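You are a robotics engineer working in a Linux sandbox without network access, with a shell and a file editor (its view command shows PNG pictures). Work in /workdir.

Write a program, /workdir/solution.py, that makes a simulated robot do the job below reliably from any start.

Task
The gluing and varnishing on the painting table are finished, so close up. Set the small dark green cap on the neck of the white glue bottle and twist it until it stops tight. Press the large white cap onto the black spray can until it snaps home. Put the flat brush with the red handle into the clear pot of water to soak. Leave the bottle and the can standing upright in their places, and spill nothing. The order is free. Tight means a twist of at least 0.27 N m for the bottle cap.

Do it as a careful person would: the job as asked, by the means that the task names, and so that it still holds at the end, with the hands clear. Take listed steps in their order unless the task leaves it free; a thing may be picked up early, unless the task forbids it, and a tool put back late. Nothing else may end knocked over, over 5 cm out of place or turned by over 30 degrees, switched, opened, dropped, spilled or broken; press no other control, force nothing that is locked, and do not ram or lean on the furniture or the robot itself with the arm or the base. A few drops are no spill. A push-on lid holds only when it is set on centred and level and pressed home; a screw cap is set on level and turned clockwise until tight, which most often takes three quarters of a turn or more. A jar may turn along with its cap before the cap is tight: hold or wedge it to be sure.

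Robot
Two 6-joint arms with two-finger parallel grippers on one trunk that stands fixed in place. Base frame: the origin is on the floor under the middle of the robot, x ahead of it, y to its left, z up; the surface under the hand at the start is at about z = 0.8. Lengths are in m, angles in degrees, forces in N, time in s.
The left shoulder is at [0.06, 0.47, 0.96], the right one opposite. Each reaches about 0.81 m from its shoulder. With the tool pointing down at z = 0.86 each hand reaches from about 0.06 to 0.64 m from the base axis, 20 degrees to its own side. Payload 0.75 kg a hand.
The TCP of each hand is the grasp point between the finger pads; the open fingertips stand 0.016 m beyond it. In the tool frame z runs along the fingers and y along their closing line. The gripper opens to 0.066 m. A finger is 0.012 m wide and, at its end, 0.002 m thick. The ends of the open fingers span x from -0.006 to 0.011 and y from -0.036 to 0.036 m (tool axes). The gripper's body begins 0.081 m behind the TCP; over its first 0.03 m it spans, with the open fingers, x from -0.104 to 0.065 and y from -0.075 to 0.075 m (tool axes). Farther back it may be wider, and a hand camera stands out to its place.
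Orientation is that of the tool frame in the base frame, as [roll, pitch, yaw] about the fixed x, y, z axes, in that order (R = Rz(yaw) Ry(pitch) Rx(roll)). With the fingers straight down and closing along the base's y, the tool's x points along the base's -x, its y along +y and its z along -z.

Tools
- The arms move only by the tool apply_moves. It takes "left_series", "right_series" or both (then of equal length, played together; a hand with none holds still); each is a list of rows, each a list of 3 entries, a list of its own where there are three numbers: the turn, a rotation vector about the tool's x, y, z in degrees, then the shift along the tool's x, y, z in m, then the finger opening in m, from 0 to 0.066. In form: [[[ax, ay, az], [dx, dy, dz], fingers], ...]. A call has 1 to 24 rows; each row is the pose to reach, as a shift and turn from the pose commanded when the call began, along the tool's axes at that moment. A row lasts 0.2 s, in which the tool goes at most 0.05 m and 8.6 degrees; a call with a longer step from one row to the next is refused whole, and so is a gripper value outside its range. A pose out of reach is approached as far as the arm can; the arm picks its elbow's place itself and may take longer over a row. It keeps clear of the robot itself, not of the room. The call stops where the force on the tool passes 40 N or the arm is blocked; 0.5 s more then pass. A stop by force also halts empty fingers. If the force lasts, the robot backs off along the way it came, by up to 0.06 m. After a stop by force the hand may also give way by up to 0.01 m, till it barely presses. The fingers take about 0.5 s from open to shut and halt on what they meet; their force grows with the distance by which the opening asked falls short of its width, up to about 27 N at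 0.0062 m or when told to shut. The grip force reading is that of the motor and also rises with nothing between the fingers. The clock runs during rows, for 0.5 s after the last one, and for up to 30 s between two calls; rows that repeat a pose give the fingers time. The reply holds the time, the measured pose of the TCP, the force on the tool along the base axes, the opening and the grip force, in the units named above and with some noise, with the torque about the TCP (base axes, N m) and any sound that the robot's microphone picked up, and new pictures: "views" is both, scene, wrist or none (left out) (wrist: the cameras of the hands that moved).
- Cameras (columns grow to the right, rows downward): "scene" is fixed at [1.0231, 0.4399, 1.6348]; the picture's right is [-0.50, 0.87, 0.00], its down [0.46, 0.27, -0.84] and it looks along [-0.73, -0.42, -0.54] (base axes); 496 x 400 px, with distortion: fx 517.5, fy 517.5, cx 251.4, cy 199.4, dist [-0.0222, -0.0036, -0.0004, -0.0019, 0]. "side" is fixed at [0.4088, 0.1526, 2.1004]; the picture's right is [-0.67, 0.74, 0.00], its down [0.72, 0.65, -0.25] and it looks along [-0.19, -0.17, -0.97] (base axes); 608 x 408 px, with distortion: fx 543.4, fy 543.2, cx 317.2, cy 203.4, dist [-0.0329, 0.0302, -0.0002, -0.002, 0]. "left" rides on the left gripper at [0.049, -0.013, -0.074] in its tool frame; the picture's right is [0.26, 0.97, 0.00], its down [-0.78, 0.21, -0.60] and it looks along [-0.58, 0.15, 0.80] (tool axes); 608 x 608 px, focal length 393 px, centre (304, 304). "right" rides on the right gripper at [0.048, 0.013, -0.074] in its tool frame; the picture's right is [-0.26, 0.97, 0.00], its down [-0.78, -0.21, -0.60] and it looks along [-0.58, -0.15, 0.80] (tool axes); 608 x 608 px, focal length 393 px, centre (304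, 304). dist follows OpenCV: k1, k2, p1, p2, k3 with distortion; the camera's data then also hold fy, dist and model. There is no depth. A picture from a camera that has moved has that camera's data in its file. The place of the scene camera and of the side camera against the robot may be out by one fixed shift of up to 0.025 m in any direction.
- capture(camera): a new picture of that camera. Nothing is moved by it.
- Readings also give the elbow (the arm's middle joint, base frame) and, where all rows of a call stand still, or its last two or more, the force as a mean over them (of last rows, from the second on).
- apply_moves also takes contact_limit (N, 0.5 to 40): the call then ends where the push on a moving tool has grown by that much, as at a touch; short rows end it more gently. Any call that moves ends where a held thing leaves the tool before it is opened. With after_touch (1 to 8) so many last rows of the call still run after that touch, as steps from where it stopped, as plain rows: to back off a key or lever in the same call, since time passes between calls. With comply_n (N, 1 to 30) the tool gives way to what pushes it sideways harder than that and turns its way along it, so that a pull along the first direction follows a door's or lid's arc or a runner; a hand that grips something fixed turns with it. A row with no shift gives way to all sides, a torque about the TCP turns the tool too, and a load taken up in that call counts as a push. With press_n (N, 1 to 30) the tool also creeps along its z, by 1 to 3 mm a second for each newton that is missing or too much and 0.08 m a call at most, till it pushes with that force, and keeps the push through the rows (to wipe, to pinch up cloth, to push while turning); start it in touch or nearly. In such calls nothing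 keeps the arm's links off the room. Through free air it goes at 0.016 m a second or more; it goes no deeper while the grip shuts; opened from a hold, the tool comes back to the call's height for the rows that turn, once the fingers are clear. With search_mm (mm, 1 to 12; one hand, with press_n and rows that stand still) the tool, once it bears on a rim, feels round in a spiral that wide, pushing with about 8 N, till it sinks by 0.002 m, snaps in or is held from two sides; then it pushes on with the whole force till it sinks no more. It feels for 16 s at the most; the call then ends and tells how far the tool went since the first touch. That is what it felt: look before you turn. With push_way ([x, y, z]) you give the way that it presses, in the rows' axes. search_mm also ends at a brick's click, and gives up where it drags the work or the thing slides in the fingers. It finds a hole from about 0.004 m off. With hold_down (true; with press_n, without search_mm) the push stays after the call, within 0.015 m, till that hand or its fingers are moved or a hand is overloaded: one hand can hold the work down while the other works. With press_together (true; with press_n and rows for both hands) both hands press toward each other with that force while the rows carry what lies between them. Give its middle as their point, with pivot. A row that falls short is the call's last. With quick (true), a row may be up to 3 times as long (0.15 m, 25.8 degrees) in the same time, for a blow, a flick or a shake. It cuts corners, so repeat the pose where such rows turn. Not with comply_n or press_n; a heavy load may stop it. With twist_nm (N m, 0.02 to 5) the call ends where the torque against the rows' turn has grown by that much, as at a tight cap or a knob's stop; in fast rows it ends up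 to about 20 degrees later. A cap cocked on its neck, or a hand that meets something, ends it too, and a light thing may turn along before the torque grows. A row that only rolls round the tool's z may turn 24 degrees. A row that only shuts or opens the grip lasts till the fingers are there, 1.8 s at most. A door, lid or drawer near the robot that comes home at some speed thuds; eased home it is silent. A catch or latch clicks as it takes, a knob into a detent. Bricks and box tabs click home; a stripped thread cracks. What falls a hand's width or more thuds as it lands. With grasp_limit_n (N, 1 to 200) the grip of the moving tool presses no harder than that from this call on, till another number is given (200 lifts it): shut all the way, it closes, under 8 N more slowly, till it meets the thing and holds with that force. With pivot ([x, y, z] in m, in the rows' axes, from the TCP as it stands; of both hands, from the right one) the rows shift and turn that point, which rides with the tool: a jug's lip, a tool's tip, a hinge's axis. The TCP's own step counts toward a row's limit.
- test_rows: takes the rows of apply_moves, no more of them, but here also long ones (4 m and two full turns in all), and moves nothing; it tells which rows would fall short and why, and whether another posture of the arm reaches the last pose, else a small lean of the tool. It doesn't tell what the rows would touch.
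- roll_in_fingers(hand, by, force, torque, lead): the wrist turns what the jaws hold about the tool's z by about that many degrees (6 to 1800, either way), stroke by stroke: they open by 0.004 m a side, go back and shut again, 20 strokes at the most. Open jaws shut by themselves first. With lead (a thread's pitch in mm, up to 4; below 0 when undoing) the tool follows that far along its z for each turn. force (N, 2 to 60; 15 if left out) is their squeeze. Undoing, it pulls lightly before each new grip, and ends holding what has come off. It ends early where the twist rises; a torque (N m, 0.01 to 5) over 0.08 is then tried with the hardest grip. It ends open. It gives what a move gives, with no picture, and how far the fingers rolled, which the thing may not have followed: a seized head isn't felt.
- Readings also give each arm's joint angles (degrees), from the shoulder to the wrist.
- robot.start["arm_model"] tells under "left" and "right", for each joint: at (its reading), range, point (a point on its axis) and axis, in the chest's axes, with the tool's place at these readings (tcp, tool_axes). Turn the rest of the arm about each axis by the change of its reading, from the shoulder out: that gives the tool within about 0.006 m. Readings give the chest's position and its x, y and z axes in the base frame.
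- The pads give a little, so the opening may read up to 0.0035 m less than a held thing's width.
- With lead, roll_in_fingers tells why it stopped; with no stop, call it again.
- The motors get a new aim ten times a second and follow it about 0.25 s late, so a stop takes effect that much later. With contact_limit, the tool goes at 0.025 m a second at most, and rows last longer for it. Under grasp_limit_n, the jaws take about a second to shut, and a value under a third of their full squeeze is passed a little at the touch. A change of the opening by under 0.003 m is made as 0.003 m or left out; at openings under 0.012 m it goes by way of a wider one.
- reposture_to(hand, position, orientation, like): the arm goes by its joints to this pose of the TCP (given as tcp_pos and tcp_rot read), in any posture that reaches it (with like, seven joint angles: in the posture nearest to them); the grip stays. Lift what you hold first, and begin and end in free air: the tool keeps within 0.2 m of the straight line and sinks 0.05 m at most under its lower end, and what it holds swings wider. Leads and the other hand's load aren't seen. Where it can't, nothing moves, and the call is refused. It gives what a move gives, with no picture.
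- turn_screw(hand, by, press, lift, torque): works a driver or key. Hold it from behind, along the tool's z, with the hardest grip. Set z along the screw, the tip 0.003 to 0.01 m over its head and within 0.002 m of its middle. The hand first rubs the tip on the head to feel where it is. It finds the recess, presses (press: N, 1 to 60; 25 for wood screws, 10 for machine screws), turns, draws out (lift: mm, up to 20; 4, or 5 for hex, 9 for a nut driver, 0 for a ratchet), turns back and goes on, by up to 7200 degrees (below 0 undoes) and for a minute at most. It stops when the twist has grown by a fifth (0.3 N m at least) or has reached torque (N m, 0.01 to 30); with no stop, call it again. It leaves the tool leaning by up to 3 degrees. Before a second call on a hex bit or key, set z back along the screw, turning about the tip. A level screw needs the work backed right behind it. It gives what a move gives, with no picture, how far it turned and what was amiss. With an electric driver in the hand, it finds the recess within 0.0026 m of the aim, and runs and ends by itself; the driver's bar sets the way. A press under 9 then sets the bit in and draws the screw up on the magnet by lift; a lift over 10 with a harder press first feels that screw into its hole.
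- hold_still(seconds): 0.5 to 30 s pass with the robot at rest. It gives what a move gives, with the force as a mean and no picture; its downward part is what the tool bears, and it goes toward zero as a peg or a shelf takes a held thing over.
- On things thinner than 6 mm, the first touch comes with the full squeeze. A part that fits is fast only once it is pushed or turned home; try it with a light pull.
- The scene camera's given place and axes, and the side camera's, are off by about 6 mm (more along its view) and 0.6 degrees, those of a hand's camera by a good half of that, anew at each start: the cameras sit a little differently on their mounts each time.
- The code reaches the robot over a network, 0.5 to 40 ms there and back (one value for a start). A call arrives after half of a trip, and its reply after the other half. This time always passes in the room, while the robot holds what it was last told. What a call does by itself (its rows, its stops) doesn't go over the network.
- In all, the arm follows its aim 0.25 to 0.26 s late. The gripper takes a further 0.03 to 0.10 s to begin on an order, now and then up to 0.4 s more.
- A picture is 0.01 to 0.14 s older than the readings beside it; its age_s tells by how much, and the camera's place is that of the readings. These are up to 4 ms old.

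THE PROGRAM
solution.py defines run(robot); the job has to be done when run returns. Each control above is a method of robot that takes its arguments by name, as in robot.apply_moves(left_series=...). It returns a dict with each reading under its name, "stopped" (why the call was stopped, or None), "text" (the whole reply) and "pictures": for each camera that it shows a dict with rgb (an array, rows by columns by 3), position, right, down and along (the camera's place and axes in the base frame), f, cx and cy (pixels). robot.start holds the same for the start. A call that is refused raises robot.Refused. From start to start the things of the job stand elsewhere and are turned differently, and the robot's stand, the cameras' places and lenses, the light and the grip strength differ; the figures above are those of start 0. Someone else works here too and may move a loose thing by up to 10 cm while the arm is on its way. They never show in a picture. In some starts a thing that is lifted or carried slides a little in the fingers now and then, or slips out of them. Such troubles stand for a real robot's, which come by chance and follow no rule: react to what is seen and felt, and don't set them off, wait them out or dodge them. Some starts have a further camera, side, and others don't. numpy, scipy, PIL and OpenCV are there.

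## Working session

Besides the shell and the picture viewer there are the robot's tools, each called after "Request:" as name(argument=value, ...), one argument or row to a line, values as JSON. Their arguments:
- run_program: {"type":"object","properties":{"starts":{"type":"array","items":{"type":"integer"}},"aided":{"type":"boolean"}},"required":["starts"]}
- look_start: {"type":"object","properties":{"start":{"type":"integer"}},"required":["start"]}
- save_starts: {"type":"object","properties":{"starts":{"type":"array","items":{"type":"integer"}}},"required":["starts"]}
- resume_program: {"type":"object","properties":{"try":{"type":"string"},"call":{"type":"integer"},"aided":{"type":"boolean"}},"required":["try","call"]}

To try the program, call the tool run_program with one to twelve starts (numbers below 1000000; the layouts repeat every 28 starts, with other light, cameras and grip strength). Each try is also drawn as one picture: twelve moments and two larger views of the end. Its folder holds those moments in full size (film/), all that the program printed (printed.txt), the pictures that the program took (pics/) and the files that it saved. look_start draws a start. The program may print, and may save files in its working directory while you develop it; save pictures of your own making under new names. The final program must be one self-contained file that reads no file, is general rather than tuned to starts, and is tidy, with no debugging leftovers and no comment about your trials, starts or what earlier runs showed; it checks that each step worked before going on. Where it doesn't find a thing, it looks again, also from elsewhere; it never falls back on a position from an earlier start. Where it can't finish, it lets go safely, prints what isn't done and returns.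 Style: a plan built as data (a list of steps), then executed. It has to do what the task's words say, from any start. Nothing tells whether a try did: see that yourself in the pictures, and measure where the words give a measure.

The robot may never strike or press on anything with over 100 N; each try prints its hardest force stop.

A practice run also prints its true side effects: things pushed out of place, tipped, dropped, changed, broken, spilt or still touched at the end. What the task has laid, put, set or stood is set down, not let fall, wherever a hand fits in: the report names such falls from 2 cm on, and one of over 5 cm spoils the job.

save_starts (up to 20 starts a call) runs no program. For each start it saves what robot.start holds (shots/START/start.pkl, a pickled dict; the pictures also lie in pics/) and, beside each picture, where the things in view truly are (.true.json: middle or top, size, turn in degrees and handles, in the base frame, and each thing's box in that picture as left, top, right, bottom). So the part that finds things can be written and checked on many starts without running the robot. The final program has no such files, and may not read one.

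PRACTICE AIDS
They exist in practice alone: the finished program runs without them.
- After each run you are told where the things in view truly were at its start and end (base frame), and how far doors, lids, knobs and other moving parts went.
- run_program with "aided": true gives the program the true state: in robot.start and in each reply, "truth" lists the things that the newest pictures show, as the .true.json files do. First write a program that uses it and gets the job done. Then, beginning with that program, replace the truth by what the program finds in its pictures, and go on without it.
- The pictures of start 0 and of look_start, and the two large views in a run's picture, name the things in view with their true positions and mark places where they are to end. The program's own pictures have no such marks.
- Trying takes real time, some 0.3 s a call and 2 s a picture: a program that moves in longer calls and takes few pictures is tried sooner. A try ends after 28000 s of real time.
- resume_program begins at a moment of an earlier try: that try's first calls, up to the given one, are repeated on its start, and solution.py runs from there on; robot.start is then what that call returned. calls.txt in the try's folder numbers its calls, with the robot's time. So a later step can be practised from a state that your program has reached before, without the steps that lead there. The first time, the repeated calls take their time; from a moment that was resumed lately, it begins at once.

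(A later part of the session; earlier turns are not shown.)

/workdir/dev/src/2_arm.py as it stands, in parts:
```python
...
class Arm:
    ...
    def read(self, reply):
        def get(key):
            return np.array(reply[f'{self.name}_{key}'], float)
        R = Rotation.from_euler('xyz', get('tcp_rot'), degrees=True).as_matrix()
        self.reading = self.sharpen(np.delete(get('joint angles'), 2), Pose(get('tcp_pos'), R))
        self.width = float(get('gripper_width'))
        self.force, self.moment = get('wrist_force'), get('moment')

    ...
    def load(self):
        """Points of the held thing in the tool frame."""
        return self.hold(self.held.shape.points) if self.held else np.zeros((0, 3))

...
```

Request:
run_program(
  starts=[47,61,64,66,67,69,70,74,77,78,80,82],
  aided=true,
)

```text
start 47: the program ran to its end; ended at 742 s after 406 calls; force stops 0; side effects: spray matt/cap on the floor; picture: runs/033_start47/film.png
truly, at the start (base frame, m): glue bottle middle [0.484, 0.021, 0.878], turned -132.0 degrees; spray can middle [0.387, -0.221, 0.905], turned 23.0 degrees; small brush middle [0.313, -0.068, 0.805], turned -99.0 degrees; brush pot middle [0.472, -0.097, 0.86], turned -148.0 degrees; spray nozzle middle [0.387, -0.221, 1.022], slid to -0.0 (shut 0.0, open 0.003); bottle cap middle [0.39, 0.13, 0.809], turned -90.0 degrees; spray can cap middle [0.41, -0.31, 0.827], turned -90.0 degrees
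truly, at the end (base frame, m): glue bottle middle [0.483, 0.021, 0.878], turned -140.0 degrees; spray can middle [0.387, -0.221, 0.905], turned 23.0 degrees; small brush middle [0.492, -0.111, 0.894], turned 146.0 degrees; brush pot middle [0.472, -0.097, 0.86], turned -148.0 degrees; spray nozzle middle [0.387, -0.221, 1.022], slid to -0.0 (shut 0.0, open 0.003); bottle cap middle [0.483, 0.021, 0.951], turned 75.0 degrees
truly, parts that move: spray nozzle slides from 0 (shut) to 3 (open) mm: -0 at the start, -0 to -0 on the way, -0 at the end
Trouble while trying to press the white cap onto the spray can: the right arm fell short.
Trouble while trying to press the white cap onto the spray can: did not find the can cap.
Trouble while trying to press the white cap onto the spray can: did not find the can cap.
Trouble while trying to put the brush into the pot: the brush is not where it should be.
Not done: press the white cap onto the spray can.

start 61: the program ran to its end; ended at 456 s after 172 calls; force stops 0; side effects: spray matt/cap is still touched; picture: runs/033_start61/film.png
truly, at the start (base frame, m): glue bottle middle [0.424, 0.248, 0.878], turned -2.0 degrees; spray can middle [0.301, -0.168, 0.905], turned 130.0 degrees; small brush middle [0.356, 0.06, 0.805], turned 179.0 degrees; brush pot middle [0.413, -0.035, 0.86], turned 14.0 degrees; spray nozzle middle [0.301, -0.168, 1.022], slid to -0.0 (shut 0.0, open 0.003); bottle cap middle [0.34, 0.18, 0.809], turned -90.0 degrees; spray can cap middle [0.36, -0.26, 0.827], turned -90.0 degrees
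truly, at the end (base frame, m): glue bottle middle [0.319, 0.028, 0.878], turned -2.0 degrees; spray can middle [0.301, -0.168, 0.905], turned 130.0 degrees; small brush middle [0.401, 0.096, 0.805], turned 179.0 degrees; brush pot middle [0.413, -0.035, 0.86], turned 14.0 degrees; spray can cap middle [0.019, -0.477, 1.25], turned -48.0 degrees; bottle cap middle [0.319, 0.028, 0.957], turned -103.0 degrees
truly, parts that move: spray nozzle slides from 0 (shut) to 3 (open) mm: -0 at the start, -0 to -0 on the way, -0 at the end

Trouble while trying to take the hands clear: the right arm has no clear way.
Trouble while backing off: the right arm has no clear way.
Trouble while trying to put the brush into the pot: the right arm has no clear way.
Trouble while backing off: the right arm has no clear way.
Trouble while trying to put the brush into the pot: the right arm has no clear way.
Trouble while backing off: the right arm has no clear way.
Trouble while trying to put the brush into the pot: the right arm has no clear way.
Trouble while backing off: the right arm has no clear way.
Trouble while trying to take the hands clear: the right arm has no clear way.
Trouble while backing off: the right arm has no clear way.
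Trouble while trying to take the hands clear: the right arm has no clear way.
Trouble while backing off: the right arm has no clear way.
Trouble while trying to take the hands clear: the right arm has no clear way.
Trouble while backing off: the right arm has no clear way.
Trouble while trying to twist the green cap tight: the right arm has no clear way.
Trouble while backing off: the right arm has no clear way.
Trouble while trying to twist the green cap tight: the right arm has no clear way.
Trouble while backing off: the right arm has no clear way.
Trouble while trying to twist the green cap tight: the right arm has no clear way.
Trouble while backing off: the right arm has no clear way.
Trouble while trying to put the glue bottle back in its place: the bottle cannot be carried by a loose cap.
Trouble while backing off: the right arm has no clear way.
Trouble while trying to put the glue bottle back in its place: the right arm has no clear way.
Trouble while backing off: the right arm has no clear way.
Trouble while trying to put the glue bottle back in its place: the right arm has no clear way.
Trouble while backing off: the right arm has no clear way.
Trouble while trying to take the hands clear: the right arm has no clear way.
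Trouble while backing off: the right arm has no clear way.
Trouble while trying to take the hands clear: the right arm has no clear way.
Trouble while backing off: the right arm has no clear way.
Trouble while trying to take the hands clear: the right arm has no clear way.
Trouble while backing off: the right arm has no clear way.
Not done: press the white cap onto the spray can; take the hands clear; put the brush into the pot; take the hands clear; twist the green cap tight; put the glue bottle back in its place; take the hands clear.

start 64: the program ran to its end; ended at 581 s after 292 calls; force stops 0; side effects: none; picture: runs/033_start64/film.png
truly, at the start (base frame, m): glue bottle middle [0.391, 0.112, 0.878], turned -96.0 degrees; spray can middle [0.463, -0.127, 0.905], turned -136.0 degrees; small brush middle [0.321, -0.095, 0.805], turned -110.0 degrees; brush pot middle [0.446, -0.002, 0.86], turned 99.0 degrees; spray nozzle middle [0.463, -0.127, 1.022], slid to -0.0 (shut 0.0, open 0.003); spray can cap middle [0.36, -0.26, 0.827], turned -90.0 degrees; bottle cap middle [0.34, 0.18, 0.809], turned -90.0 degrees
truly, at the end (base frame, m): glue bottle middle [0.391, 0.112, 0.878], turned -96.0 degrees; spray can middle [0.463, -0.127, 0.905], turned -136.0 degrees; small brush middle [0.466, -0.013, 0.887], turned 147.0 degrees; brush pot middle [0.455, -0.006, 0.86], turned 95.0 degrees; spray can cap middle [0.463, -0.127, 1.016], turned -85.0 degrees; spray nozzle middle [0.463, -0.127, 1.022], slid to -0.0 (shut 0.0, open 0.003); bottle cap middle [0.391, 0.112, 0.957], turned -41.0 degrees
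truly, parts that move: spray nozzle slides from 0 (shut) to 3 (open) mm: -0 at the start, -0 to -0 on the way, -0 at the end
Trouble while trying to put the brush into the pot: the brush does not stand in the pot.
Trouble while trying to twist the green cap tight: the right arm fell short.
Trouble while trying to twist the green cap tight: the right arm fell short.
Trouble while trying to twist the green cap tight: the right arm fell short.
Not done: twist the green cap tight.

start 66: the program ran to its end; ended at 873 s after 484 calls; force stops 0; side effects: none; picture: runs/033_start66/film.png
truly, at the start (base frame, m): glue bottle middle [0.459, 0.201, 0.878], turned 26.0 degrees; spray can middle [0.451, -0.19, 0.905], turned 46.0 degrees; small brush middle [0.276, -0.118, 0.805], turned 81.0 degrees; brush pot middle [0.384, 0.086, 0.86], turned -95.0 degrees; spray nozzle middle [0.451, -0.19, 1.022], slid to -0.0 (shut 0.0, open 0.003); spray can cap middle [0.36, -0.21, 0.827], turned -90.0 degrees; bottle cap middle [0.34, 0.23, 0.809], turned -90.0 degrees
truly, at the end (base frame, m): glue bottle middle [0.458, 0.2, 0.878], turned 33.0 degrees; spray can middle [0.452, -0.191, 0.905], turned 46.0 degrees; small brush middle [0.401, 0.109, 0.897], turned -118.0 degrees; brush pot middle [0.384, 0.086, 0.86], turned -95.0 degrees; spray can cap middle [0.452, -0.191, 1.016], turned -69.0 degrees; spray nozzle middle [0.452, -0.191, 1.022], slid to -0.0 (shut 0.0, open 0.003); bottle cap middle [0.458, 0.2, 0.951], turned -155.0 degrees
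truly, parts that move: spray nozzle slides from 0 (shut) to 3 (open) mm: -0 at the start, -0 to -0 on the way, -0 at the end
Trouble while trying to put the brush into the pot: the brush is not where it should be.
Trouble while trying to set the green cap on the glue bottle: stopped in row 1 (left hand): the held thing left the tool; the commanded pose is now the measured one.
Trouble while trying to put the glue bottle back in its place: stopped in row 8 (left hand): the held thing left the tool; the commanded pose is now the measured one.
Trouble while trying to put the glue bottle back in its place: stopped in row 9 (left hand): the held thing left the tool; the commanded pose is now the measured one.
The painting table is closed up.

start 67: the program ran to its end; ended at 582 s after 327 calls; force stops 0; side effects: none; picture: runs/033_start67/film.png
truly, at the start (base frame, m): glue bottle middle [0.355, 0.193, 0.878], turned 19.0 degrees; spray can middle [0.413, -0.203, 0.905], turned -23.0 degrees; small brush middle [0.278, -0.104, 0.805], turned 73.0 degrees; brush pot middle [0.392, 0.005, 0.86], turned -116.0 degrees; spray nozzle middle [0.413, -0.203, 1.022], slid to -0.0 (shut 0.0, open 0.003); spray can cap middle [0.31, -0.26, 0.827], turned -90.0 degrees; bottle cap middle [0.29, 0.18, 0.809], turned -90.0 degrees
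truly, at the end (base frame, m): glue bottle middle [0.355, 0.192, 0.878], turned 16.0 degrees; spray can middle [0.413, -0.203, 0.905], turned -23.0 degrees; small brush middle [0.403, 0.013, 0.887], turned -141.0 degrees; brush pot middle [0.392, 0.005, 0.86], turned -116.0 degrees; spray can cap middle [0.413, -0.203, 1.016], turned -122.0 degrees; spray nozzle middle [0.413, -0.203, 1.022], slid to -0.0 (shut 0.0, open 0.003); bottle cap middle [0.355, 0.192, 0.951], turned 105.0 degrees
truly, parts that move: spray nozzle slides from 0 (shut) to 3 (open) mm: -0 at the start, -0 to -0 on the way, -0 at the end
Trouble while trying to twist the green cap tight: the right arm fell short.
Trouble while trying to put the glue bottle back in its place: the right arm fell short.
The painting table is closed up.

start 69: the program ran to its end; ended at 429 s after 259 calls; force stops 0; side effects: none; picture: runs/033_start69/film.png
truly, at the start (base frame, m): glue bottle middle [0.473, 0.139, 0.878], turned -62.0 degrees; spray can middle [0.517, -0.267, 0.905], turned -41.0 degrees; small brush middle [0.377, -0.033, 0.805], turned 96.0 degrees; brush pot middle [0.48, -0.024, 0.86], turned -160.0 degrees; spray nozzle middle [0.517, -0.267, 1.022], slid to -0.0 (shut 0.0, open 0.003); bottle cap middle [0.39, 0.13, 0.809], turned -90.0 degrees; spray can cap middle [0.41, -0.31, 0.827], turned -90.0 degrees
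truly, at the end (base frame, m): glue bottle middle [0.474, 0.139, 0.878], turned -71.0 degrees; spray can middle [0.517, -0.267, 0.905], turned -41.0 degrees; small brush middle [0.484, -0.012, 0.887], turned -113.0 degrees; brush pot middle [0.48, -0.024, 0.86], turned -160.0 degrees; spray can cap middle [0.517, -0.267, 1.016], turned -42.0 degrees; spray nozzle middle [0.517, -0.267, 1.022], slid to -0.0 (shut 0.0, open 0.003); bottle cap middle [0.474, 0.139, 0.951], turned 68.0 degrees
truly, parts that move: spray nozzle slides from 0 (shut) to 3 (open) mm: -0 at the start, -0 to -0 on the way, -0 at the end
The painting table is closed up.

start 70: the program ran to its end; ended at 785 s after 450 calls; force stops 0; side effects: none; picture: runs/033_start70/film.png
truly, at the start (base frame, m): glue bottle middle [0.413, 0.069, 0.878], turned 42.0 degrees; spray can middle [0.315, -0.202, 0.905], turned -2.0 degrees; small brush middle [0.279, -0.055, 0.805], turned 85.0 degrees; brush pot middle [0.388, -0.039, 0.86], turned 105.0 degrees; spray nozzle middle [0.315, -0.202, 1.022], slid to -0.0 (shut 0.0, open 0.003); spray can cap middle [0.31, -0.31, 0.827], turned -90.0 degrees
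truly, at the end (base frame, m): glue bottle middle [0.418, 0.065, 0.878], turned 38.0 degrees; spray can middle [0.314, -0.201, 0.905], turned -2.0 degrees; small brush middle [0.4, -0.033, 0.887], turned -149.0 degrees; brush pot middle [0.388, -0.039, 0.86], turned 105.0 degrees; spray can cap middle [0.314, -0.201, 1.016], turned -77.0 degrees; spray nozzle middle [0.314, -0.201, 1.022], slid to -0.0 (shut 0.0, open 0.003); bottle cap middle [0.418, 0.065, 0.951], turned 86.0 degrees
truly, parts that move: spray nozzle slides from 0 (shut) to 3 (open) mm: -0 at the start, -0 to -0 on the way, -0 at the end
Trouble while trying to put the brush into the pot: the left arm fell short.
Trouble while trying to twist the green cap tight: the right arm fell short.
The painting table is closed up.

start 74: the program ran to its end; ended at 576 s after 349 calls; force stops 0; side effects: none; picture: runs/033_start74/film.png
truly, at the start (base frame, m): glue bottle middle [0.477, 0.208, 0.878], turned 145.0 degrees; spray can middle [0.508, -0.228, 0.905], turned 54.0 degrees; small brush middle [0.347, -0.024, 0.805], turned 93.0 degrees; brush pot middle [0.459, -0.08, 0.86], turned 106.0 degrees; spray nozzle middle [0.508, -0.228, 1.022], slid to -0.0 (shut 0.0, open 0.003); bottle cap middle [0.39, 0.13, 0.809], turned -90.0 degrees; spray can cap middle [0.41, -0.31, 0.827], turned -90.0 degrees
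truly, at the end (base frame, m): glue bottle middle [0.478, 0.208, 0.878], turned 141.0 degrees; spray can middle [0.508, -0.228, 0.905], turned 54.0 degrees; small brush middle [0.478, -0.062, 0.896], turned -133.0 degrees; brush pot middle [0.459, -0.08, 0.86], turned 106.0 degrees; spray can cap middle [0.508, -0.228, 1.016], turned -71.0 degrees; spray nozzle middle [0.508, -0.228, 1.022], slid to -0.0 (shut 0.0, open 0.003); bottle cap middle [0.478, 0.208, 0.951], turned -20.0 degrees
truly, parts that move: spray nozzle slides from 0 (shut) to 3 (open) mm: -0 at the start, -0 to -0 on the way, -0 at the end
Trouble while trying to twist the green cap tight: the bottle is not where it should be.
The painting table is closed up.

start 77: the program ran to its end; ended at 434 s after 269 calls; force stops 0; side effects: none; picture: runs/033_start77/film.png
truly, at the start (base frame, m): glue bottle middle [0.42, 0.261, 0.878], turned -51.0 degrees; spray can middle [0.394, -0.049, 0.905], turned 99.0 degrees; small brush middle [0.267, 0.023, 0.805], turned -102.0 degrees; brush pot middle [0.434, 0.117, 0.86], turned -127.0 degrees; spray nozzle middle [0.394, -0.049, 1.022], slid to -0.0 (shut 0.0, open 0.003); bottle cap middle [0.34, 0.23, 0.809], turned -90.0 degrees; spray can cap middle [0.36, -0.21, 0.827], turned -90.0 degrees
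truly, at the end (base frame, m): glue bottle middle [0.42, 0.261, 0.878], turned -51.0 degrees; spray can middle [0.394, -0.049, 0.905], turned 99.0 degrees; small brush middle [0.453, 0.094, 0.898], turned 120.0 degrees; brush pot middle [0.434, 0.117, 0.86], turned -127.0 degrees; bottle cap middle [0.42, 0.261, 0.951], turned -164.0 degrees; spray can cap middle [0.394, -0.049, 1.016], turned -79.0 degrees; spray nozzle middle [0.394, -0.049, 1.022], slid to -0.0 (shut 0.0, open 0.003)
truly, parts that move: spray nozzle slides from 0 (shut) to 3 (open) mm: -0 at the start, -0 to -0 on the way, -0 at the end
The painting table is closed up.

start 78: the program ran to its end; ended at 543 s after 309 calls; force stops 0; side effects: none; picture: runs/033_start78/film.png
truly, at the start (base frame, m): glue bottle middle [0.395, 0.199, 0.878], turned -148.0 degrees; spray can middle [0.282, -0.17, 0.905], turned -90.0 degrees; small brush middle [0.244, 0.031, 0.805], turned 101.0 degrees; brush pot middle [0.364, 0.014, 0.86], turned -13.0 degrees; spray nozzle middle [0.282, -0.17, 1.022], slid to -0.0 (shut 0.0, open 0.003); bottle cap middle [0.29, 0.18, 0.809], turned -90.0 degrees; spray can cap middle [0.31, -0.26, 0.827], turned -90.0 degrees
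truly, at the end (base frame, m): glue bottle middle [0.395, 0.202, 0.878], turned -148.0 degrees; spray can middle [0.282, -0.17, 0.905], turned -90.0 degrees; small brush middle [0.387, -0.004, 0.897], turned 137.0 degrees; brush pot middle [0.364, 0.014, 0.86], turned -13.0 degrees; spray can cap middle [0.282, -0.17, 1.016], turned -97.0 degrees; spray nozzle middle [0.282, -0.17, 1.022], slid to -0.0 (shut 0.0, open 0.003); bottle cap middle [0.395, 0.202, 0.951], turned 164.0 degrees
truly, parts that move: spray nozzle slides from 0 (shut) to 3 (open) mm: -0 at the start, -0 to -0 on the way, -0 at the end
Trouble while trying to twist the green cap tight: the right arm fell short.
Trouble while backing off: the right arm fell short.
The painting table is closed up.

start 80: the program ran to its end; ended at 591 s after 351 calls; force stops 0; side effects: none; picture: runs/033_start80/film.png
truly, at the start (base frame, m): glue bottle middle [0.47, 0.273, 0.878], turned -98.0 degrees; spray can middle [0.449, -0.132, 0.905], turned 12.0 degrees; small brush middle [0.276, 0.167, 0.805], turned 95.0 degrees; brush pot middle [0.374, 0.012, 0.86], turned -61.0 degrees; spray nozzle middle [0.449, -0.132, 1.022], slid to -0.0 (shut 0.0, open 0.003); spray can cap middle [0.36, -0.16, 0.827], turned -90.0 degrees; bottle cap middle [0.34, 0.28, 0.809], turned -90.0 degrees
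truly, at the end (base frame, m): glue bottle middle [0.472, 0.274, 0.878], turned -100.0 degrees; spray can middle [0.449, -0.132, 0.905], turned 12.0 degrees; small brush middle [0.382, -0.008, 0.893], turned 108.0 degrees; brush pot middle [0.374, 0.012, 0.86], turned -61.0 degrees; bottle cap middle [0.472, 0.274, 0.951], turned 80.0 degrees; spray can cap middle [0.449, -0.132, 1.016], turned -114.0 degrees; spray nozzle middle [0.449, -0.132, 1.022], slid to -0.0 (shut 0.0, open 0.003)
truly, parts that move: spray nozzle slides from 0 (shut) to 3 (open) mm: -0 at the start, -0 to -0 on the way, -0 at the end
Trouble while trying to press the white cap onto the spray can: the can cap did not snap home.
The painting table is closed up.

start 82: the program ran to its end; ended at 625 s after 370 calls; force stops 0; side effects: none; picture: runs/033_start82/film.png
truly, at the start (base frame, m): glue bottle middle [0.36, 0.246, 0.878], turned -67.0 degrees; spray can middle [0.388, -0.163, 0.905], turned -156.0 degrees; small brush middle [0.261, 0.135, 0.805], turned -82.0 degrees; brush pot middle [0.405, -0.004, 0.86], turned 118.0 degrees; spray nozzle middle [0.388, -0.163, 1.022], slid to -0.0 (shut 0.0, open 0.003); bottle cap middle [0.34, 0.18, 0.809], turned -90.0 degrees; spray can cap middle [0.36, -0.26, 0.827], turned -90.0 degrees
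truly, at the end (base frame, m): glue bottle middle [0.371, 0.254, 0.878], turned -65.0 degrees; spray can middle [0.388, -0.163, 0.905], turned -156.0 degrees; small brush middle [0.412, -0.015, 0.887], turned 115.0 degrees; brush pot middle [0.405, -0.004, 0.86], turned 118.0 degrees; bottle cap middle [0.371, 0.254, 0.951], turned 102.0 degrees; spray can cap middle [0.388, -0.163, 1.016], turned -61.0 degrees; spray nozzle middle [0.388, -0.163, 1.022], slid to -0.0 (shut 0.0, open 0.003)
truly, parts that move: spray nozzle slides from 0 (shut) to 3 (open) mm: -0 at the start, -0 to -0 on the way, -0 at the end
Trouble while trying to set the green cap on the glue bottle: stopped in row 5 (left hand): the held thing left the tool; the commanded pose is now the measured one.
The painting table is closed up.
```

```bash
cd /workdir/runs; cat > /workdir/dev/fs.py <<'E'
import pickle,re,sys,glob,numpy as np
np.set_printoptions(suppress=True,linewidth=200)
for d in sorted(glob.glob('/workdir/runs/'+sys.argv[1]+'*')):
    L=open(d+'/dev.txt').read().split('\n'); log={l['n']:l for l in pickle.load(open(d+'/log.pkl','rb'))}
    for i,l in enumerate(L):
        if '!!!!!' in l and 'fell short' in l:
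            n=int(l.split()[0]); a='left' if 'left' in l else 'right'; print('##',d[-11:],l)
            print('   ',L[i-1][:230])
            for k in (n-2,n-1,n):
                e=log[k]
                if a+'_tcp_pos' in e: print('   ',k,e['call'],len(e['kw'].get(a+'_series',[])),e['time_s'],e[a+'_tcp_pos'],np.delete(e[a+'_joint angles'],2).round())
E
python /workdir/dev/fs.py 033
```

```text
## 033_start47  49 !!!!! Trouble('the right arm fell short')
     49    >> apply_moves ["right hand out of reach, approached as far as the arm can: row 9 (row 9: the arm would meet the robot's body; short by 0.012 m and 3.0 degrees)"]
    48 apply_moves 24 112.5 [0.2633, -0.3621, 1.0631] [ 24. -45. 131.   4.  64. -54.]
    49 apply_moves 24 114.8 [0.1165, -0.4641, 1.0464] [ 44. -79. 138. -10. 100. -87.]
## 033_start61  51 !!!!! Trouble('the right arm fell short')
     51    >> apply_moves ["right hand out of reach, approached as far as the arm can: row 17 (row 17: the arm would meet the robot's body; short by 0.021 m and 2.0 degrees)"]
    50 apply_moves 24 110.1 [0.2957, -0.2417, 1.1348] [ 36. -27. 109.  15.  64. -29.]
    51 apply_moves 24 114.0 [0.0101, -0.4906, 1.2646] [ 71. -85.  99.  12.  97. -12.]
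## 033_start64 218 !!!!! Trouble('the right arm fell short')
    218    >> apply_moves ["right hand out of reach, approached as far as the arm can: row 18 (row 18: the arm would meet the robot's body; short by 0.014 m and 1.0 degrees)"]
    217 apply_moves 3 411.5 [0.276, -0.3493, 1.1491] [ 30. -20.  93.  -1. 105.  47.]
    218 apply_moves 24 416.1 [0.1061, -0.472, 1.0004] [ 44. -68. 145. -10. 104.  36.]
## 033_start64 257 !!!!! Trouble('the right arm fell short')
    257    >> apply_moves ["right hand out of reach, approached as far as the arm can: row 18 (row 18: the arm would meet the robot's body; short by 0.012 m and 1.0 degrees)"]
    256 apply_moves 5 492.6 [0.2743, -0.349, 1.1497] [ 30. -20.  93.  -1. 105.  47.]
    257 apply_moves 24 502.3 [0.1096, -0.4697, 0.9911] [ 49. -68. 146. -11. 103.  41.]
## 033_start64 291 !!!!! Trouble('the right arm fell short')
    291    >> apply_moves ["right hand out of reach, approached as far as the arm can: row 19 (row 19: the arm would meet the robot's body; short by 0.015 m and 2.0 degrees)"]
    289 apply_moves 13 568.1 [0.2738, -0.3469, 1.1459] [ 30. -20.  94.  -0. 104.  48.]
    291 apply_moves 24 576.9 [0.0524, -0.4319, 1.025] [ 30. -77. 140.  11. 109.  21.]
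## 033_start67 161 !!!!! Trouble('the right arm fell short')
    161    >> apply_moves ["right hand out of reach, approached as far as the arm can: row 11 (row 11: the arm can't take that pose from this posture; short by 0.01 m and 6.0 degrees)"]
    159 apply_moves 3 279.3 [0.2799, -0.3389, 1.1565] [ 29. -19.  91.   2. 104.  47.]
    160 apply_moves 24 285.7 [0.1669, -0.3551, 1.1029] [ 41. -52. 123.   5.  87. -22.]
    161 apply_moves 24 288.6 [0.1152, -0.3642, 1.0189] [ 38. -78. 149.  15.  76. -91.]
## 033_start67 259 !!!!! Trouble('the right arm fell short')
    259    >> apply_moves ["right hand out of reach, approached as far as the arm can: row 24 (row 24: the arm would meet the robot's body; short by 0.031 m and 6.0 degrees)"]
    257 apply_moves 14 457.7 [0.2927, 0.0125, 1.06] [ 70.   4. 112.  66. -16. -17.]
    258 reposture_to 0 459.0 [0.247, -0.0546, 1.075] [ 62. -12. 122.  58.  11.  -2.]
    259 apply_moves 24 464.3 [-0.0094, -0.3382, 1.0018] [ 42. -68. 156.  46.  94.  32.]
## 033_start70 138 !!!!! Trouble('the left arm fell short')
    137 jaws left 0.048 -> 0.0475 at [0.2513, -0.1095, 0.8198]
    136 apply_moves 2 263.8 [0.2472, -0.114, 0.8223] [ 69.  48.  62.  13.  50. -39.]
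    137 apply_moves 3 265.1 [0.2528, -0.1132, 0.8219] [ 68.  49.  62.  13.  49. -39.]
    138 apply_moves 8 267.3 [0.2419, -0.1098, 0.8423] [ 69.  47.  62.  12.  54. -38.]
## 033_start70 312 !!!!! Trouble('the right arm fell short')
    312    >> apply_moves ["right hand out of reach, approached as far as the arm can: row 3 (row 3: the arm can't take that pose from this posture; short by 0.008 m and 5.0 degrees)"]
    310 apply_moves 3 552.0 [0.268, -0.3393, 1.1639] [ 29. -22.  92.   4. 104.  40.]
    311 apply_moves 24 559.2 [0.1433, -0.3492, 1.0976] [ 30. -66. 133.  19.  79. -47.]
    312 apply_moves 24 560.4 [0.1306, -0.3488, 1.0781] [ 22. -74. 140.  26.  79. -68.]
## 033_start78 192 !!!!! Trouble('the right arm fell short')
    192    >> apply_moves ['right hand out of reach, approached as far as the arm can: row 23 (row 23: joint 5 at its end (1 is at the shoulder); short by 0.027 m and 4.0 degrees)']
    190 apply_moves 0 337.4 [0.262, -0.3463, 1.1647] [ 27. -22.  92.   6. 107.  45.]
    192 apply_moves 24 343.6 [-0.0531, -0.4049, 1.0212] [ 40. -79. 150.  44. 117.  46.]
## 033_start78 194 !!!!! Trouble('the right arm fell short')
    192 ===== make_safe 343.6
    192 apply_moves 24 343.6 [-0.0531, -0.4049, 1.0212] [ 40. -79. 150.  44. 117.  46.]
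    193 apply_moves 0 347.8 [-0.0541, -0.4054, 1.0207] [ 40. -79. 150.  44. 118.  46.]
    194 apply_moves 20 352.3 [0.2515, -0.3177, 1.1578] [ 34. -20.  92.   6. 106.  50.]
```

```bash
cd /workdir/runs; g(){ echo "== $1"; awk -v a=$2 -v b=$3 '$1>=a && $1<=b' 033_start$1/dev.txt | grep -v LOCATE | cut -c1-175; }; g 70 120 141; grep -n '!!!!!' 033_start{64,74,80,66,82}/dev.txt | cut -c1-120
```

```text
== 70
120 reach left [0.2183, -0.0472, 0.8462] calls 3 err [0.5, -0.4, -0.7] [0.3, -0.0, 0.0] q [69.0, 34.0, 85.0, 14.0, 45.0, -39.0]
122 reach left [0.2183, -0.0472, 0.8212] calls 2 err [0.4, 0.1, 1.4] [-0.1, -0.0, 0.1] q [69.0, 36.0, 86.0, 15.0, 41.0, -40.0]
123 jaws left 0.0 -> 0.0158 at [0.2169, -0.0476, 0.8199]
125 reach left [0.2169, -0.0476, 0.8319] calls 2 err [0.6, 0.9, 0.9] [-0.2, 0.0, -0.2] q [69.0, 35.0, 85.0, 15.0, 43.0, -39.0]
126 hold brush sup 0.88 p [51.9, -0.8, -5.1] change [0.6, -1.9, -2.5] [-0.1, 1.3, -0.3] w 0.0158 truth ([0.231, 0.004, 0.816], 81.0, 0)
128 reach left [0.2184, -0.049, 0.8308] calls 2 err [0.4, 0.9, 0.1] [0.0, -0.5, -0.2] q [69.0, 35.0, 86.0, 17.0, 41.0, -42.0]
130 reach left [0.2322, -0.0792, 0.8308] calls 2 err [1.2, 1.1, -0.5] [-0.0, 0.0, 0.1] q [69.0, 41.0, 75.0, 15.0, 46.0, -40.0]
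131 reach left [0.2459, -0.1093, 0.8308] calls 1 err [-0.3, -0.6, -0.5] [0.3, 0.2, 0.2] q [69.0, 48.0, 62.0, 14.0, 53.0, -38.0]
132 hold brush sup 0.86 p [52.0, -0.9, -5.7] change [0.1, -0.1, -0.5] [-0.2, 0.3, 0.1] w 0.0158 truth ([0.259, -0.058, 0.816], 80.0, 1)
135 reach left [0.246, -0.1094, 0.8217] calls 3 err [-0.3, -0.4, 1.7] [-0.2, -0.2, -0.0] q [69.0, 49.0, 62.0, 14.0, 51.0, -38.0]
137 jaws left 0.048 -> 0.0475 at [0.2513, -0.1095, 0.8198]
138 !!!!! Trouble('the left arm fell short')
138 ===== make_safe 267.3
139 jaws left 0.066 -> 0.0657 at [0.2401, -0.1059, 0.8416]
033_start64/dev.txt:52: 96 !!!!! Trouble('the brush does not stand in the pot')
033_start64/dev.txt:114:218 !!!!! Trouble('the right arm fell short')
033_start64/dev.txt:121:257 !!!!! Trouble('the right arm fell short')
033_start64/dev.txt:128:291 !!!!! Trouble('the right arm fell short')
033_start74/dev.txt:132:225 !!!!! Trouble('the bottle is not where it should be')
033_start80/dev.txt:36: 71 !!!!! Trouble('the can cap did not snap home')
033_start66/dev.txt:38: 76 !!!!! Trouble('the brush is not where it should be')
033_start66/dev.txt:75:162 !!!!! Trouble('stopped in row 1 (left hand): the held thing left the tool; the commanded pose
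033_start66/dev.txt:193:367 !!!!! Trouble('stopped in row 8 (left hand): the held thing left the tool; the commanded pos
033_start66/dev.txt:211:418 !!!!! Trouble('stopped in row 9 (left hand): the held thing left the tool; the commanded pos
033_start82/dev.txt:65:122 !!!!! Trouble('stopped in row 5 (left hand): the held thing left the tool; the commanded pose
```

```bash
cd /workdir/runs; g(){ echo "== $1"; awk -v a=$2 -v b=$3 '$1>=a && $1<=b' 033_start$1/dev.txt | grep -v LOCATE | cut -c1-165; }; g 64 76 140;  g 74 214 226; g 80 36 80
```

```text
== 64
 77 reach right [0.3367, -0.0434, 0.8552] calls 2 err [-1.0, -0.5, -0.7] [-0.0, -0.0, 0.2] q [57.0, 37.0, 74.0, 0.0, 69.0, -12.0]
 78 hold brush sup 0.88 p [52.9, -0.1, 9.1] change [1.8, 0.6, -6.0] [-0.0, 3.3, -0.6] w 0.0157 truth ([0.321, -0.095, 0.846], -110.0, 1)
 78 ===== dip_brush 156.5
 80 hold brush sup 0.89 p [53.1, -0.1, 9.5] change [0.2, 0.0, 0.4] [0.1, -0.9, -0.0] w 0.0157 truth ([0.327, -0.107, 1.087], -164.0, 23)
 80 locate pot 1 True sup 0.6 p [0.4471, 0.001, 0.8003] moved [1.4, 1.6, -0.4] err [1.1, 3.0]
 83 reach right [0.4904, 0.0126, 1.0814] calls 3 err [-1.3, -1.0, 0.8] [0.3, 0.0, 0.2] q [60.0, 30.0, 70.0, -76.0, 44.0, 87.0]
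 84 hold brush sup 0.93 p [53.0, -0.1, 9.7] change [-0.4, -0.2, 1.4] [0.2, -0.8, -0.1] w 0.0157 truth ([0.49, 0.006, 1.029], -164.0, 73)
 92 reach right [0.4756, 0.0085, 0.9533] calls 8 err [-0.6, 0.7, 0.3] [-0.4, -0.3, 0.2] q [61.0, 37.0, 84.0, -99.0, 43.0, 119.0]
 93 jaws right 0.048 -> 0.0477 at [0.4759, 0.0089, 0.9534]
 95 reach right [0.4206, -0.0071, 0.9707] calls 2 err [1.5, -0.6, -0.5] [0.3, 0.3, -0.1] q [67.0, 29.0, 95.0, -98.0, 48.0, 122.0]
 96 !!!!! Trouble('the brush does not stand in the pot')
 96 brush fit 0.2818 [0.4586, 0.0051, 0.8912] ([0.473, 0.004, 0.896], -162.0, 73)
 96 ===== make_safe 186.0
133 ===== take_brush 264.4
134 jaws left 0.048 -> 0.048 at [0.2734, 0.3482, 1.1539]
138 locate brush 1 True sup 0.71 p [0.4742, 0.0059, 0.8964] moved [-0.8, -1.5, -1.1] err [1.2, 1.9]
== 74
214 presence bottle capped 0.81 ([0.34, 0.208, 0.878], 145.0, 0)
214 presence bottle  0.58 ([0.34, 0.208, 0.878], 145.0, 0)
214 ===== hold_bottle 350.1
215 jaws right 0.066 -> 0.0655 at [0.267, -0.3536, 1.1614]
218 reposture right [59.0, 8.0, 102.0, -0.0, 14.0, 12.0] -> [64.0, 30.0, 92.0, 0.0, -13.0, 5.0] err [0.1, 0.2, 1.0, -0.1, -0.9, -1.2] dt 1.3
220 locate bottle 1 True sup 0.61 p [0.343, 0.2081, 0.7984] moved [0.3, -1.6, -2.9] err [3.0, 0.1]
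224 reach right [0.3218, 0.1573, 0.8866] calls 4 err [0.9, -1.4, 0.4] [0.1, -1.0, 0.1] q [67.0, 48.0, 85.0, -0.0, -36.0, 0.0]
225 locate bottle 1 False sup 0.41 p [0.3441, 0.2094, 0.7985] moved [1.2, 1.2, 0.1] err [4.1, 1.4]
225 !!!!! Trouble('the bottle is not where it should be')
225 ===== make_safe 368.9
== 80
 36 locate can cap 1 True sup 0.73 p [0.3633, -0.1553, 0.8012] moved [0.6, 2.4, 1.2] err [3.3, 4.7]
 40 reach right [0.3565, -0.1824, 0.8846] calls 4 err [-0.8, -0.7, 0.3] [0.3, -0.8, 0.7] q [33.0, 8.0, 125.0, 52.0, 30.0, -84.0]
 41 reach right [0.3565, -0.1824, 0.8446] calls 1 err [-1.2, -0.8, -1.2] [0.1, -0.3, -0.2] q [33.0, 13.0, 126.0, 63.0, 26.0, -97.0]
 42 locate can cap 1 True sup 0.85 p [0.3631, -0.1554, 0.8014] moved [-0.2, -0.2, 0.3] err [3.1, 4.6]
 44 reach right [0.3563, -0.1825, 0.8449] calls 2 err [0.5, 0.0, 0.1] [0.2, 0.2, 0.1] q [33.0, 13.0, 127.0, 62.0, 26.0, -96.0]
 46 reach right [0.3636, -0.1534, 0.8449] calls 2 err [0.1, 0.0, 0.1] [0.1, 0.2, 0.2] q [37.0, 16.0, 121.0, 58.0, 25.0, -89.0]
 47 jaws right 0.0 -> 0.0643 at [0.3633, -0.1526, 0.8447]
 48 reach right [0.3633, -0.1526, 0.8697] calls 1 err [0.5, 0.1, 1.5] [-0.1, -0.0, -0.3] q [37.0, 13.0, 120.0, 51.0, 28.0, -82.0]
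 49 hold can cap sup 0.74 p [11.3, -0.5, 42.8] change [-15.7, 0.2, 8.8] [0.0, 1.7, 0.0] w 0.0637 truth ([0.365, -0.14, 0.853], -82.0, 1)
 49 ===== press_can_cap 102.5
 51 hold can cap sup 0.74 p [13.4, -0.2, 42.1] change [2.5, 0.5, 1.0] [-0.6, 5.9, 0.5] w 0.0637 truth ([0.378, -0.082, 1.101], -117.0, 3)
 51 locate can 1 True sup 0.76 p [0.4544, -0.1284, 0.8006] moved [2.4, 0.3, 0.8] err [5.4, 3.6]
 54 reach right [0.4457, -0.1354, 1.0814] calls 3 err [-1.1, -0.9, 0.1] [-0.0, 0.1, 0.1] q [41.0, 7.0, 83.0, 1.0, 55.0, -1.0]
 55 hold can cap sup 0.78 p [13.4, -0.2, 42.0] change [1.5, 0.6, 5.2] [-0.5, 5.6, 0.4] w 0.0637 truth ([0.456, -0.128, 1.065], -116.0, 4)
 59 reach right [0.446, -0.1361, 1.0347] calls 4 err [0.6, 0.1, 2.3] [0.2, -0.2, 0.4] q [41.0, 8.0, 92.0, -0.0, 45.0, 1.0]
 60 press (2,) p [0.4485, -0.1326, 1.0314] F [2.9, 1.7, 9.8] Mz -0.01 q6 0
 61 press (4,) p [0.4483, -0.1331, 1.0311] F [2.0, 3.4, 9.2] Mz -0.01 q6 0
 62 press (6,) p [0.4465, -0.1349, 1.0306] F [8.8, 6.8, 19.3] Mz -0.03 q6 1
 63 press (8,) p [0.4462, -0.1351, 1.0306] F [8.4, 6.0, 22.7] Mz 0.06 q6 1
 64 press (10,) p [0.4464, -0.135, 1.0305] F [3.1, 3.5, 21.6] Mz -0.01 q6 1
 65 press (12,) p [0.446, -0.1354, 1.0306] F [1.4, 2.3, 21.6] Mz 0.01 q6 0
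 66 press (14,) p [0.4463, -0.1352, 1.0303] F [4.2, 4.5, 29.5] Mz 0.0 q6 0
 67 press (16,) p [0.4464, -0.1354, 1.0301] F [-3.7, -3.6, 23.5] Mz -0.02 q6 1
 68 press (18,) p [0.4468, -0.1362, 1.0295] F [-9.1, -8.5, 19.1] Mz 0.05 q6 1
 69 press (20,) p [0.4469, -0.136, 1.0285] F [-3.1, -0.9, 33.1] Mz 0.03 q6 1
 70 press (22,) p [0.4471, -0.136, 1.0276] F [-1.4, -0.7, 36.7] Mz -0.01 q6 1
 71 press (24,) p [0.4468, -0.1358, 1.0228] F [-9.9, -8.5, 27.6] Mz 0.0 q6 1
 71 !!!!! Trouble('the can cap did not snap home')
 71 ===== make_safe 143.7
 75 reach right [0.4468, -0.1358, 1.0428] calls 4 err [-0.1, -0.2, 14.8] [0.1, -0.5, -0.4] q [41.0, 9.0, 91.0, -0.0, 44.0, 0.0]
 77 reach right [0.4536, -0.1302, 1.0508] calls 2 err [0.7, -0.1, 0.8] [-0.0, 0.3, 0.1] q [41.0, 9.0, 88.0, -0.0, 48.0, 0.0]
 78 reach right [0.4536, -0.1304, 1.0698] calls 1 err [-1.4, -0.3, -0.5] [0.1, -0.0, 0.1] q [41.0, 9.0, 84.0, -0.0, 52.0, 0.0]
```

```bash
cd /workdir/runs; g(){ echo "== $1"; awk -v a=$2 -v b=$3 '$1>=a && $1<=b' 033_start$1/dev.txt | grep -v -E "LOCATE (can|pot|brush)" | cut -c1-150; }; g 66 156 198;  g 66 358 402; g 66 410 420; g 82 112 160
```

```text
== 66
157 reach left [0.4564, 0.1967, 0.9625] calls 2 err [0.4, -0.1, 0.2] [-0.1, -0.3, 0.1] q [35.0, 25.0, 73.0, 0.0, 81.0, -30.0]
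158 jaws left 0.0 -> 0.0235 at [0.4562, 0.197, 0.9621]
160 reach left [0.4562, 0.197, 0.9741] calls 2 err [-1.0, 0.2, 0.1] [0.1, 0.1, -0.1] q [35.0, 25.0, 70.0, 0.0, 84.0, -30.0]
161 hold bottle sup 0.83 p [2.2, -0.2, 171.1] change [-0.6, -0.0, 12.5] [-0.0, -0.3, -0.0] w 0.0245 truth ([0.459, 0.2, 0.878], 26.0, 0)
162    >> apply_moves ['stopped in row 1 (left hand): the held thing left the tool; the commanded pose is now the measured one']
162 !!!!! Trouble('stopped in row 1 (left hand): the held thing left the tool; the commanded pose is now the measured one')
162 ===== make_safe 328.0
163 jaws left 0.048 -> 0.048 at [0.4574, 0.1964, 0.9771]
166 reach left [0.4575, 0.1968, 1.0372] calls 3 err [-1.0, 0.9, 2.8] [-0.0, 0.2, -0.2] q [35.0, 26.0, 58.0, -0.0, 96.0, -30.0]
== 66
358 reach left [0.2954, 0.152, 0.9887] calls 2 err [0.0, 0.1, 1.1] [0.2, 0.0, 0.0] q [53.0, 8.0, 94.0, 0.0, 78.0, -10.0]
359 locate bottle 1 True sup 0.77 p [0.2941, 0.1539, 0.7998] moved [-0.1, -0.3, -0.9] err [-3.9, -3.1]
360 reach left [0.2953, 0.1517, 0.9878] calls 1 err [0.7, 0.2, 0.7] [-0.2, 0.2, 0.1] q [54.0, 8.0, 94.0, -0.0, 78.0, -10.0]
361 reach left [0.2953, 0.1517, 0.9628] calls 1 err [0.2, 0.2, 1.2] [-0.4, -0.1, -0.4] q [54.0, 9.0, 97.0, -0.0, 73.0, -9.0]
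362 jaws left 0.0 -> 0.0285 at [0.2953, 0.1519, 0.9612]
364 reach left [0.2953, 0.1519, 0.9732] calls 2 err [-0.1, -0.2, 1.8] [-0.0, 0.3, 0.1] q [54.0, 9.0, 96.0, -0.0, 76.0, -9.0]
365 hold bottle sup 0.88 p [2.8, 0.5, 162.6] change [0.3, 1.1, 1.1] [-0.3, 0.5, 0.0] w 0.0285 truth ([0.298, 0.157, 0.888], 30.0, 0)
366 reach left [0.2948, 0.1526, 0.974] calls 1 err [-1.1, 0.2, -1.3] [-0.2, -0.2, 0.1] q [53.0, 8.0, 96.0, 0.0, 75.0, -10.0]
367    >> apply_moves ['stopped in row 8 (left hand): the held thing left the tool; the commanded pose is now the measured one']
367 !!!!! Trouble('stopped in row 8 (left hand): the held thing left the tool; the commanded pose is now the measured one')
367 ===== make_safe 660.7
368 jaws left 0.048 -> 0.0478 at [0.3537, 0.169, 0.9794]
370 reach left [0.3534, 0.1703, 1.0395] calls 2 err [0.3, -0.5, -0.4] [0.1, 0.4, 0.1] q [45.0, 11.0, 80.0, 0.0, 89.0, -18.0]
== 66
410 reach left [0.3202, 0.1578, 0.9622] calls 1 err [-0.4, 0.0, 0.4] [0.1, 0.0, -0.1] q [50.0, 11.0, 94.0, 0.0, 74.0, -10.0]
411 jaws left 0.0 -> 0.0283 at [0.3206, 0.1575, 0.9615]
414 reach left [0.3206, 0.1575, 0.9735] calls 3 err [-0.6, 0.7, -0.6] [-0.2, -0.0, 0.0] q [50.0, 11.0, 92.0, -0.0, 77.0, -10.0]
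415 hold bottle sup 0.89 p [3.7, 1.2, 162.7] change [0.8, 1.6, 0.4] [-0.5, 0.5, 0.0] w 0.0283 truth ([0.324, 0.163, 0.891], 28.0, 0)
417 reach left [0.32, 0.158, 0.974] calls 2 err [0.2, -0.3, 0.5] [0.1, -0.3, 0.2] q [50.0, 10.0, 94.0, 1.0, 76.0, -10.0]
418    >> apply_moves ['stopped in row 9 (left hand): the held thing left the tool; the commanded pose is now the measured one']
418 !!!!! Trouble('stopped in row 9 (left hand): the held thing left the tool; the commanded pose is now the measured one')
418 ===== make_safe 756.3
419 jaws left 0.048 -> 0.0478 at [0.3802, 0.177, 0.981]
== 82
112 locate bottle 1 True sup 0.74 p [0.3623, 0.2433, 0.8014] moved [0.2, 0.2, 0.1] err [2.3, -2.7]
116 reach left [0.3643, 0.2418, 0.9854] calls 4 err [-0.4, 0.2, 0.8] [0.2, -0.1, -0.4] q [37.0, 5.0, 98.0, 0.0, 77.0, 0.0]
117 reach left [0.3643, 0.2418, 0.9604] calls 1 err [-1.6, 0.1, -1.1] [0.1, -0.3, 0.3] q [37.0, 7.0, 101.0, 0.0, 72.0, -0.0]
118 jaws left 0.0 -> 0.0235 at [0.3655, 0.2408, 0.9612]
120 reach left [0.3655, 0.2408, 0.9732] calls 2 err [0.2, -0.2, 1.0] [-0.1, 0.2, 0.0] q [37.0, 6.0, 99.0, -0.0, 75.0, -0.0]
121 hold bottle sup 0.78 p [3.6, -0.7, 160.9] change [-1.0, -0.8, 1.1] [0.3, -0.4, -0.0] w 0.0235 truth ([0.36, 0.246, 0.889], -67.0, 0)
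122    >> apply_moves ['stopped in row 5 (left hand): the held thing left the tool; the commanded pose is now the measured one']
122 !!!!! Trouble('stopped in row 5 (left hand): the held thing left the tool; the commanded pose is now the measured one')
122 ===== make_safe 238.5
123 jaws left 0.048 -> 0.0483 at [0.3653, 0.2408, 1.004]
126 reach left [0.3649, 0.2408, 1.0641] calls 3 err [-0.9, -0.0, -2.4] [0.1, -0.4, 0.1] q [37.0, 4.0, 84.0, -0.0, 91.0, -0.0]
```

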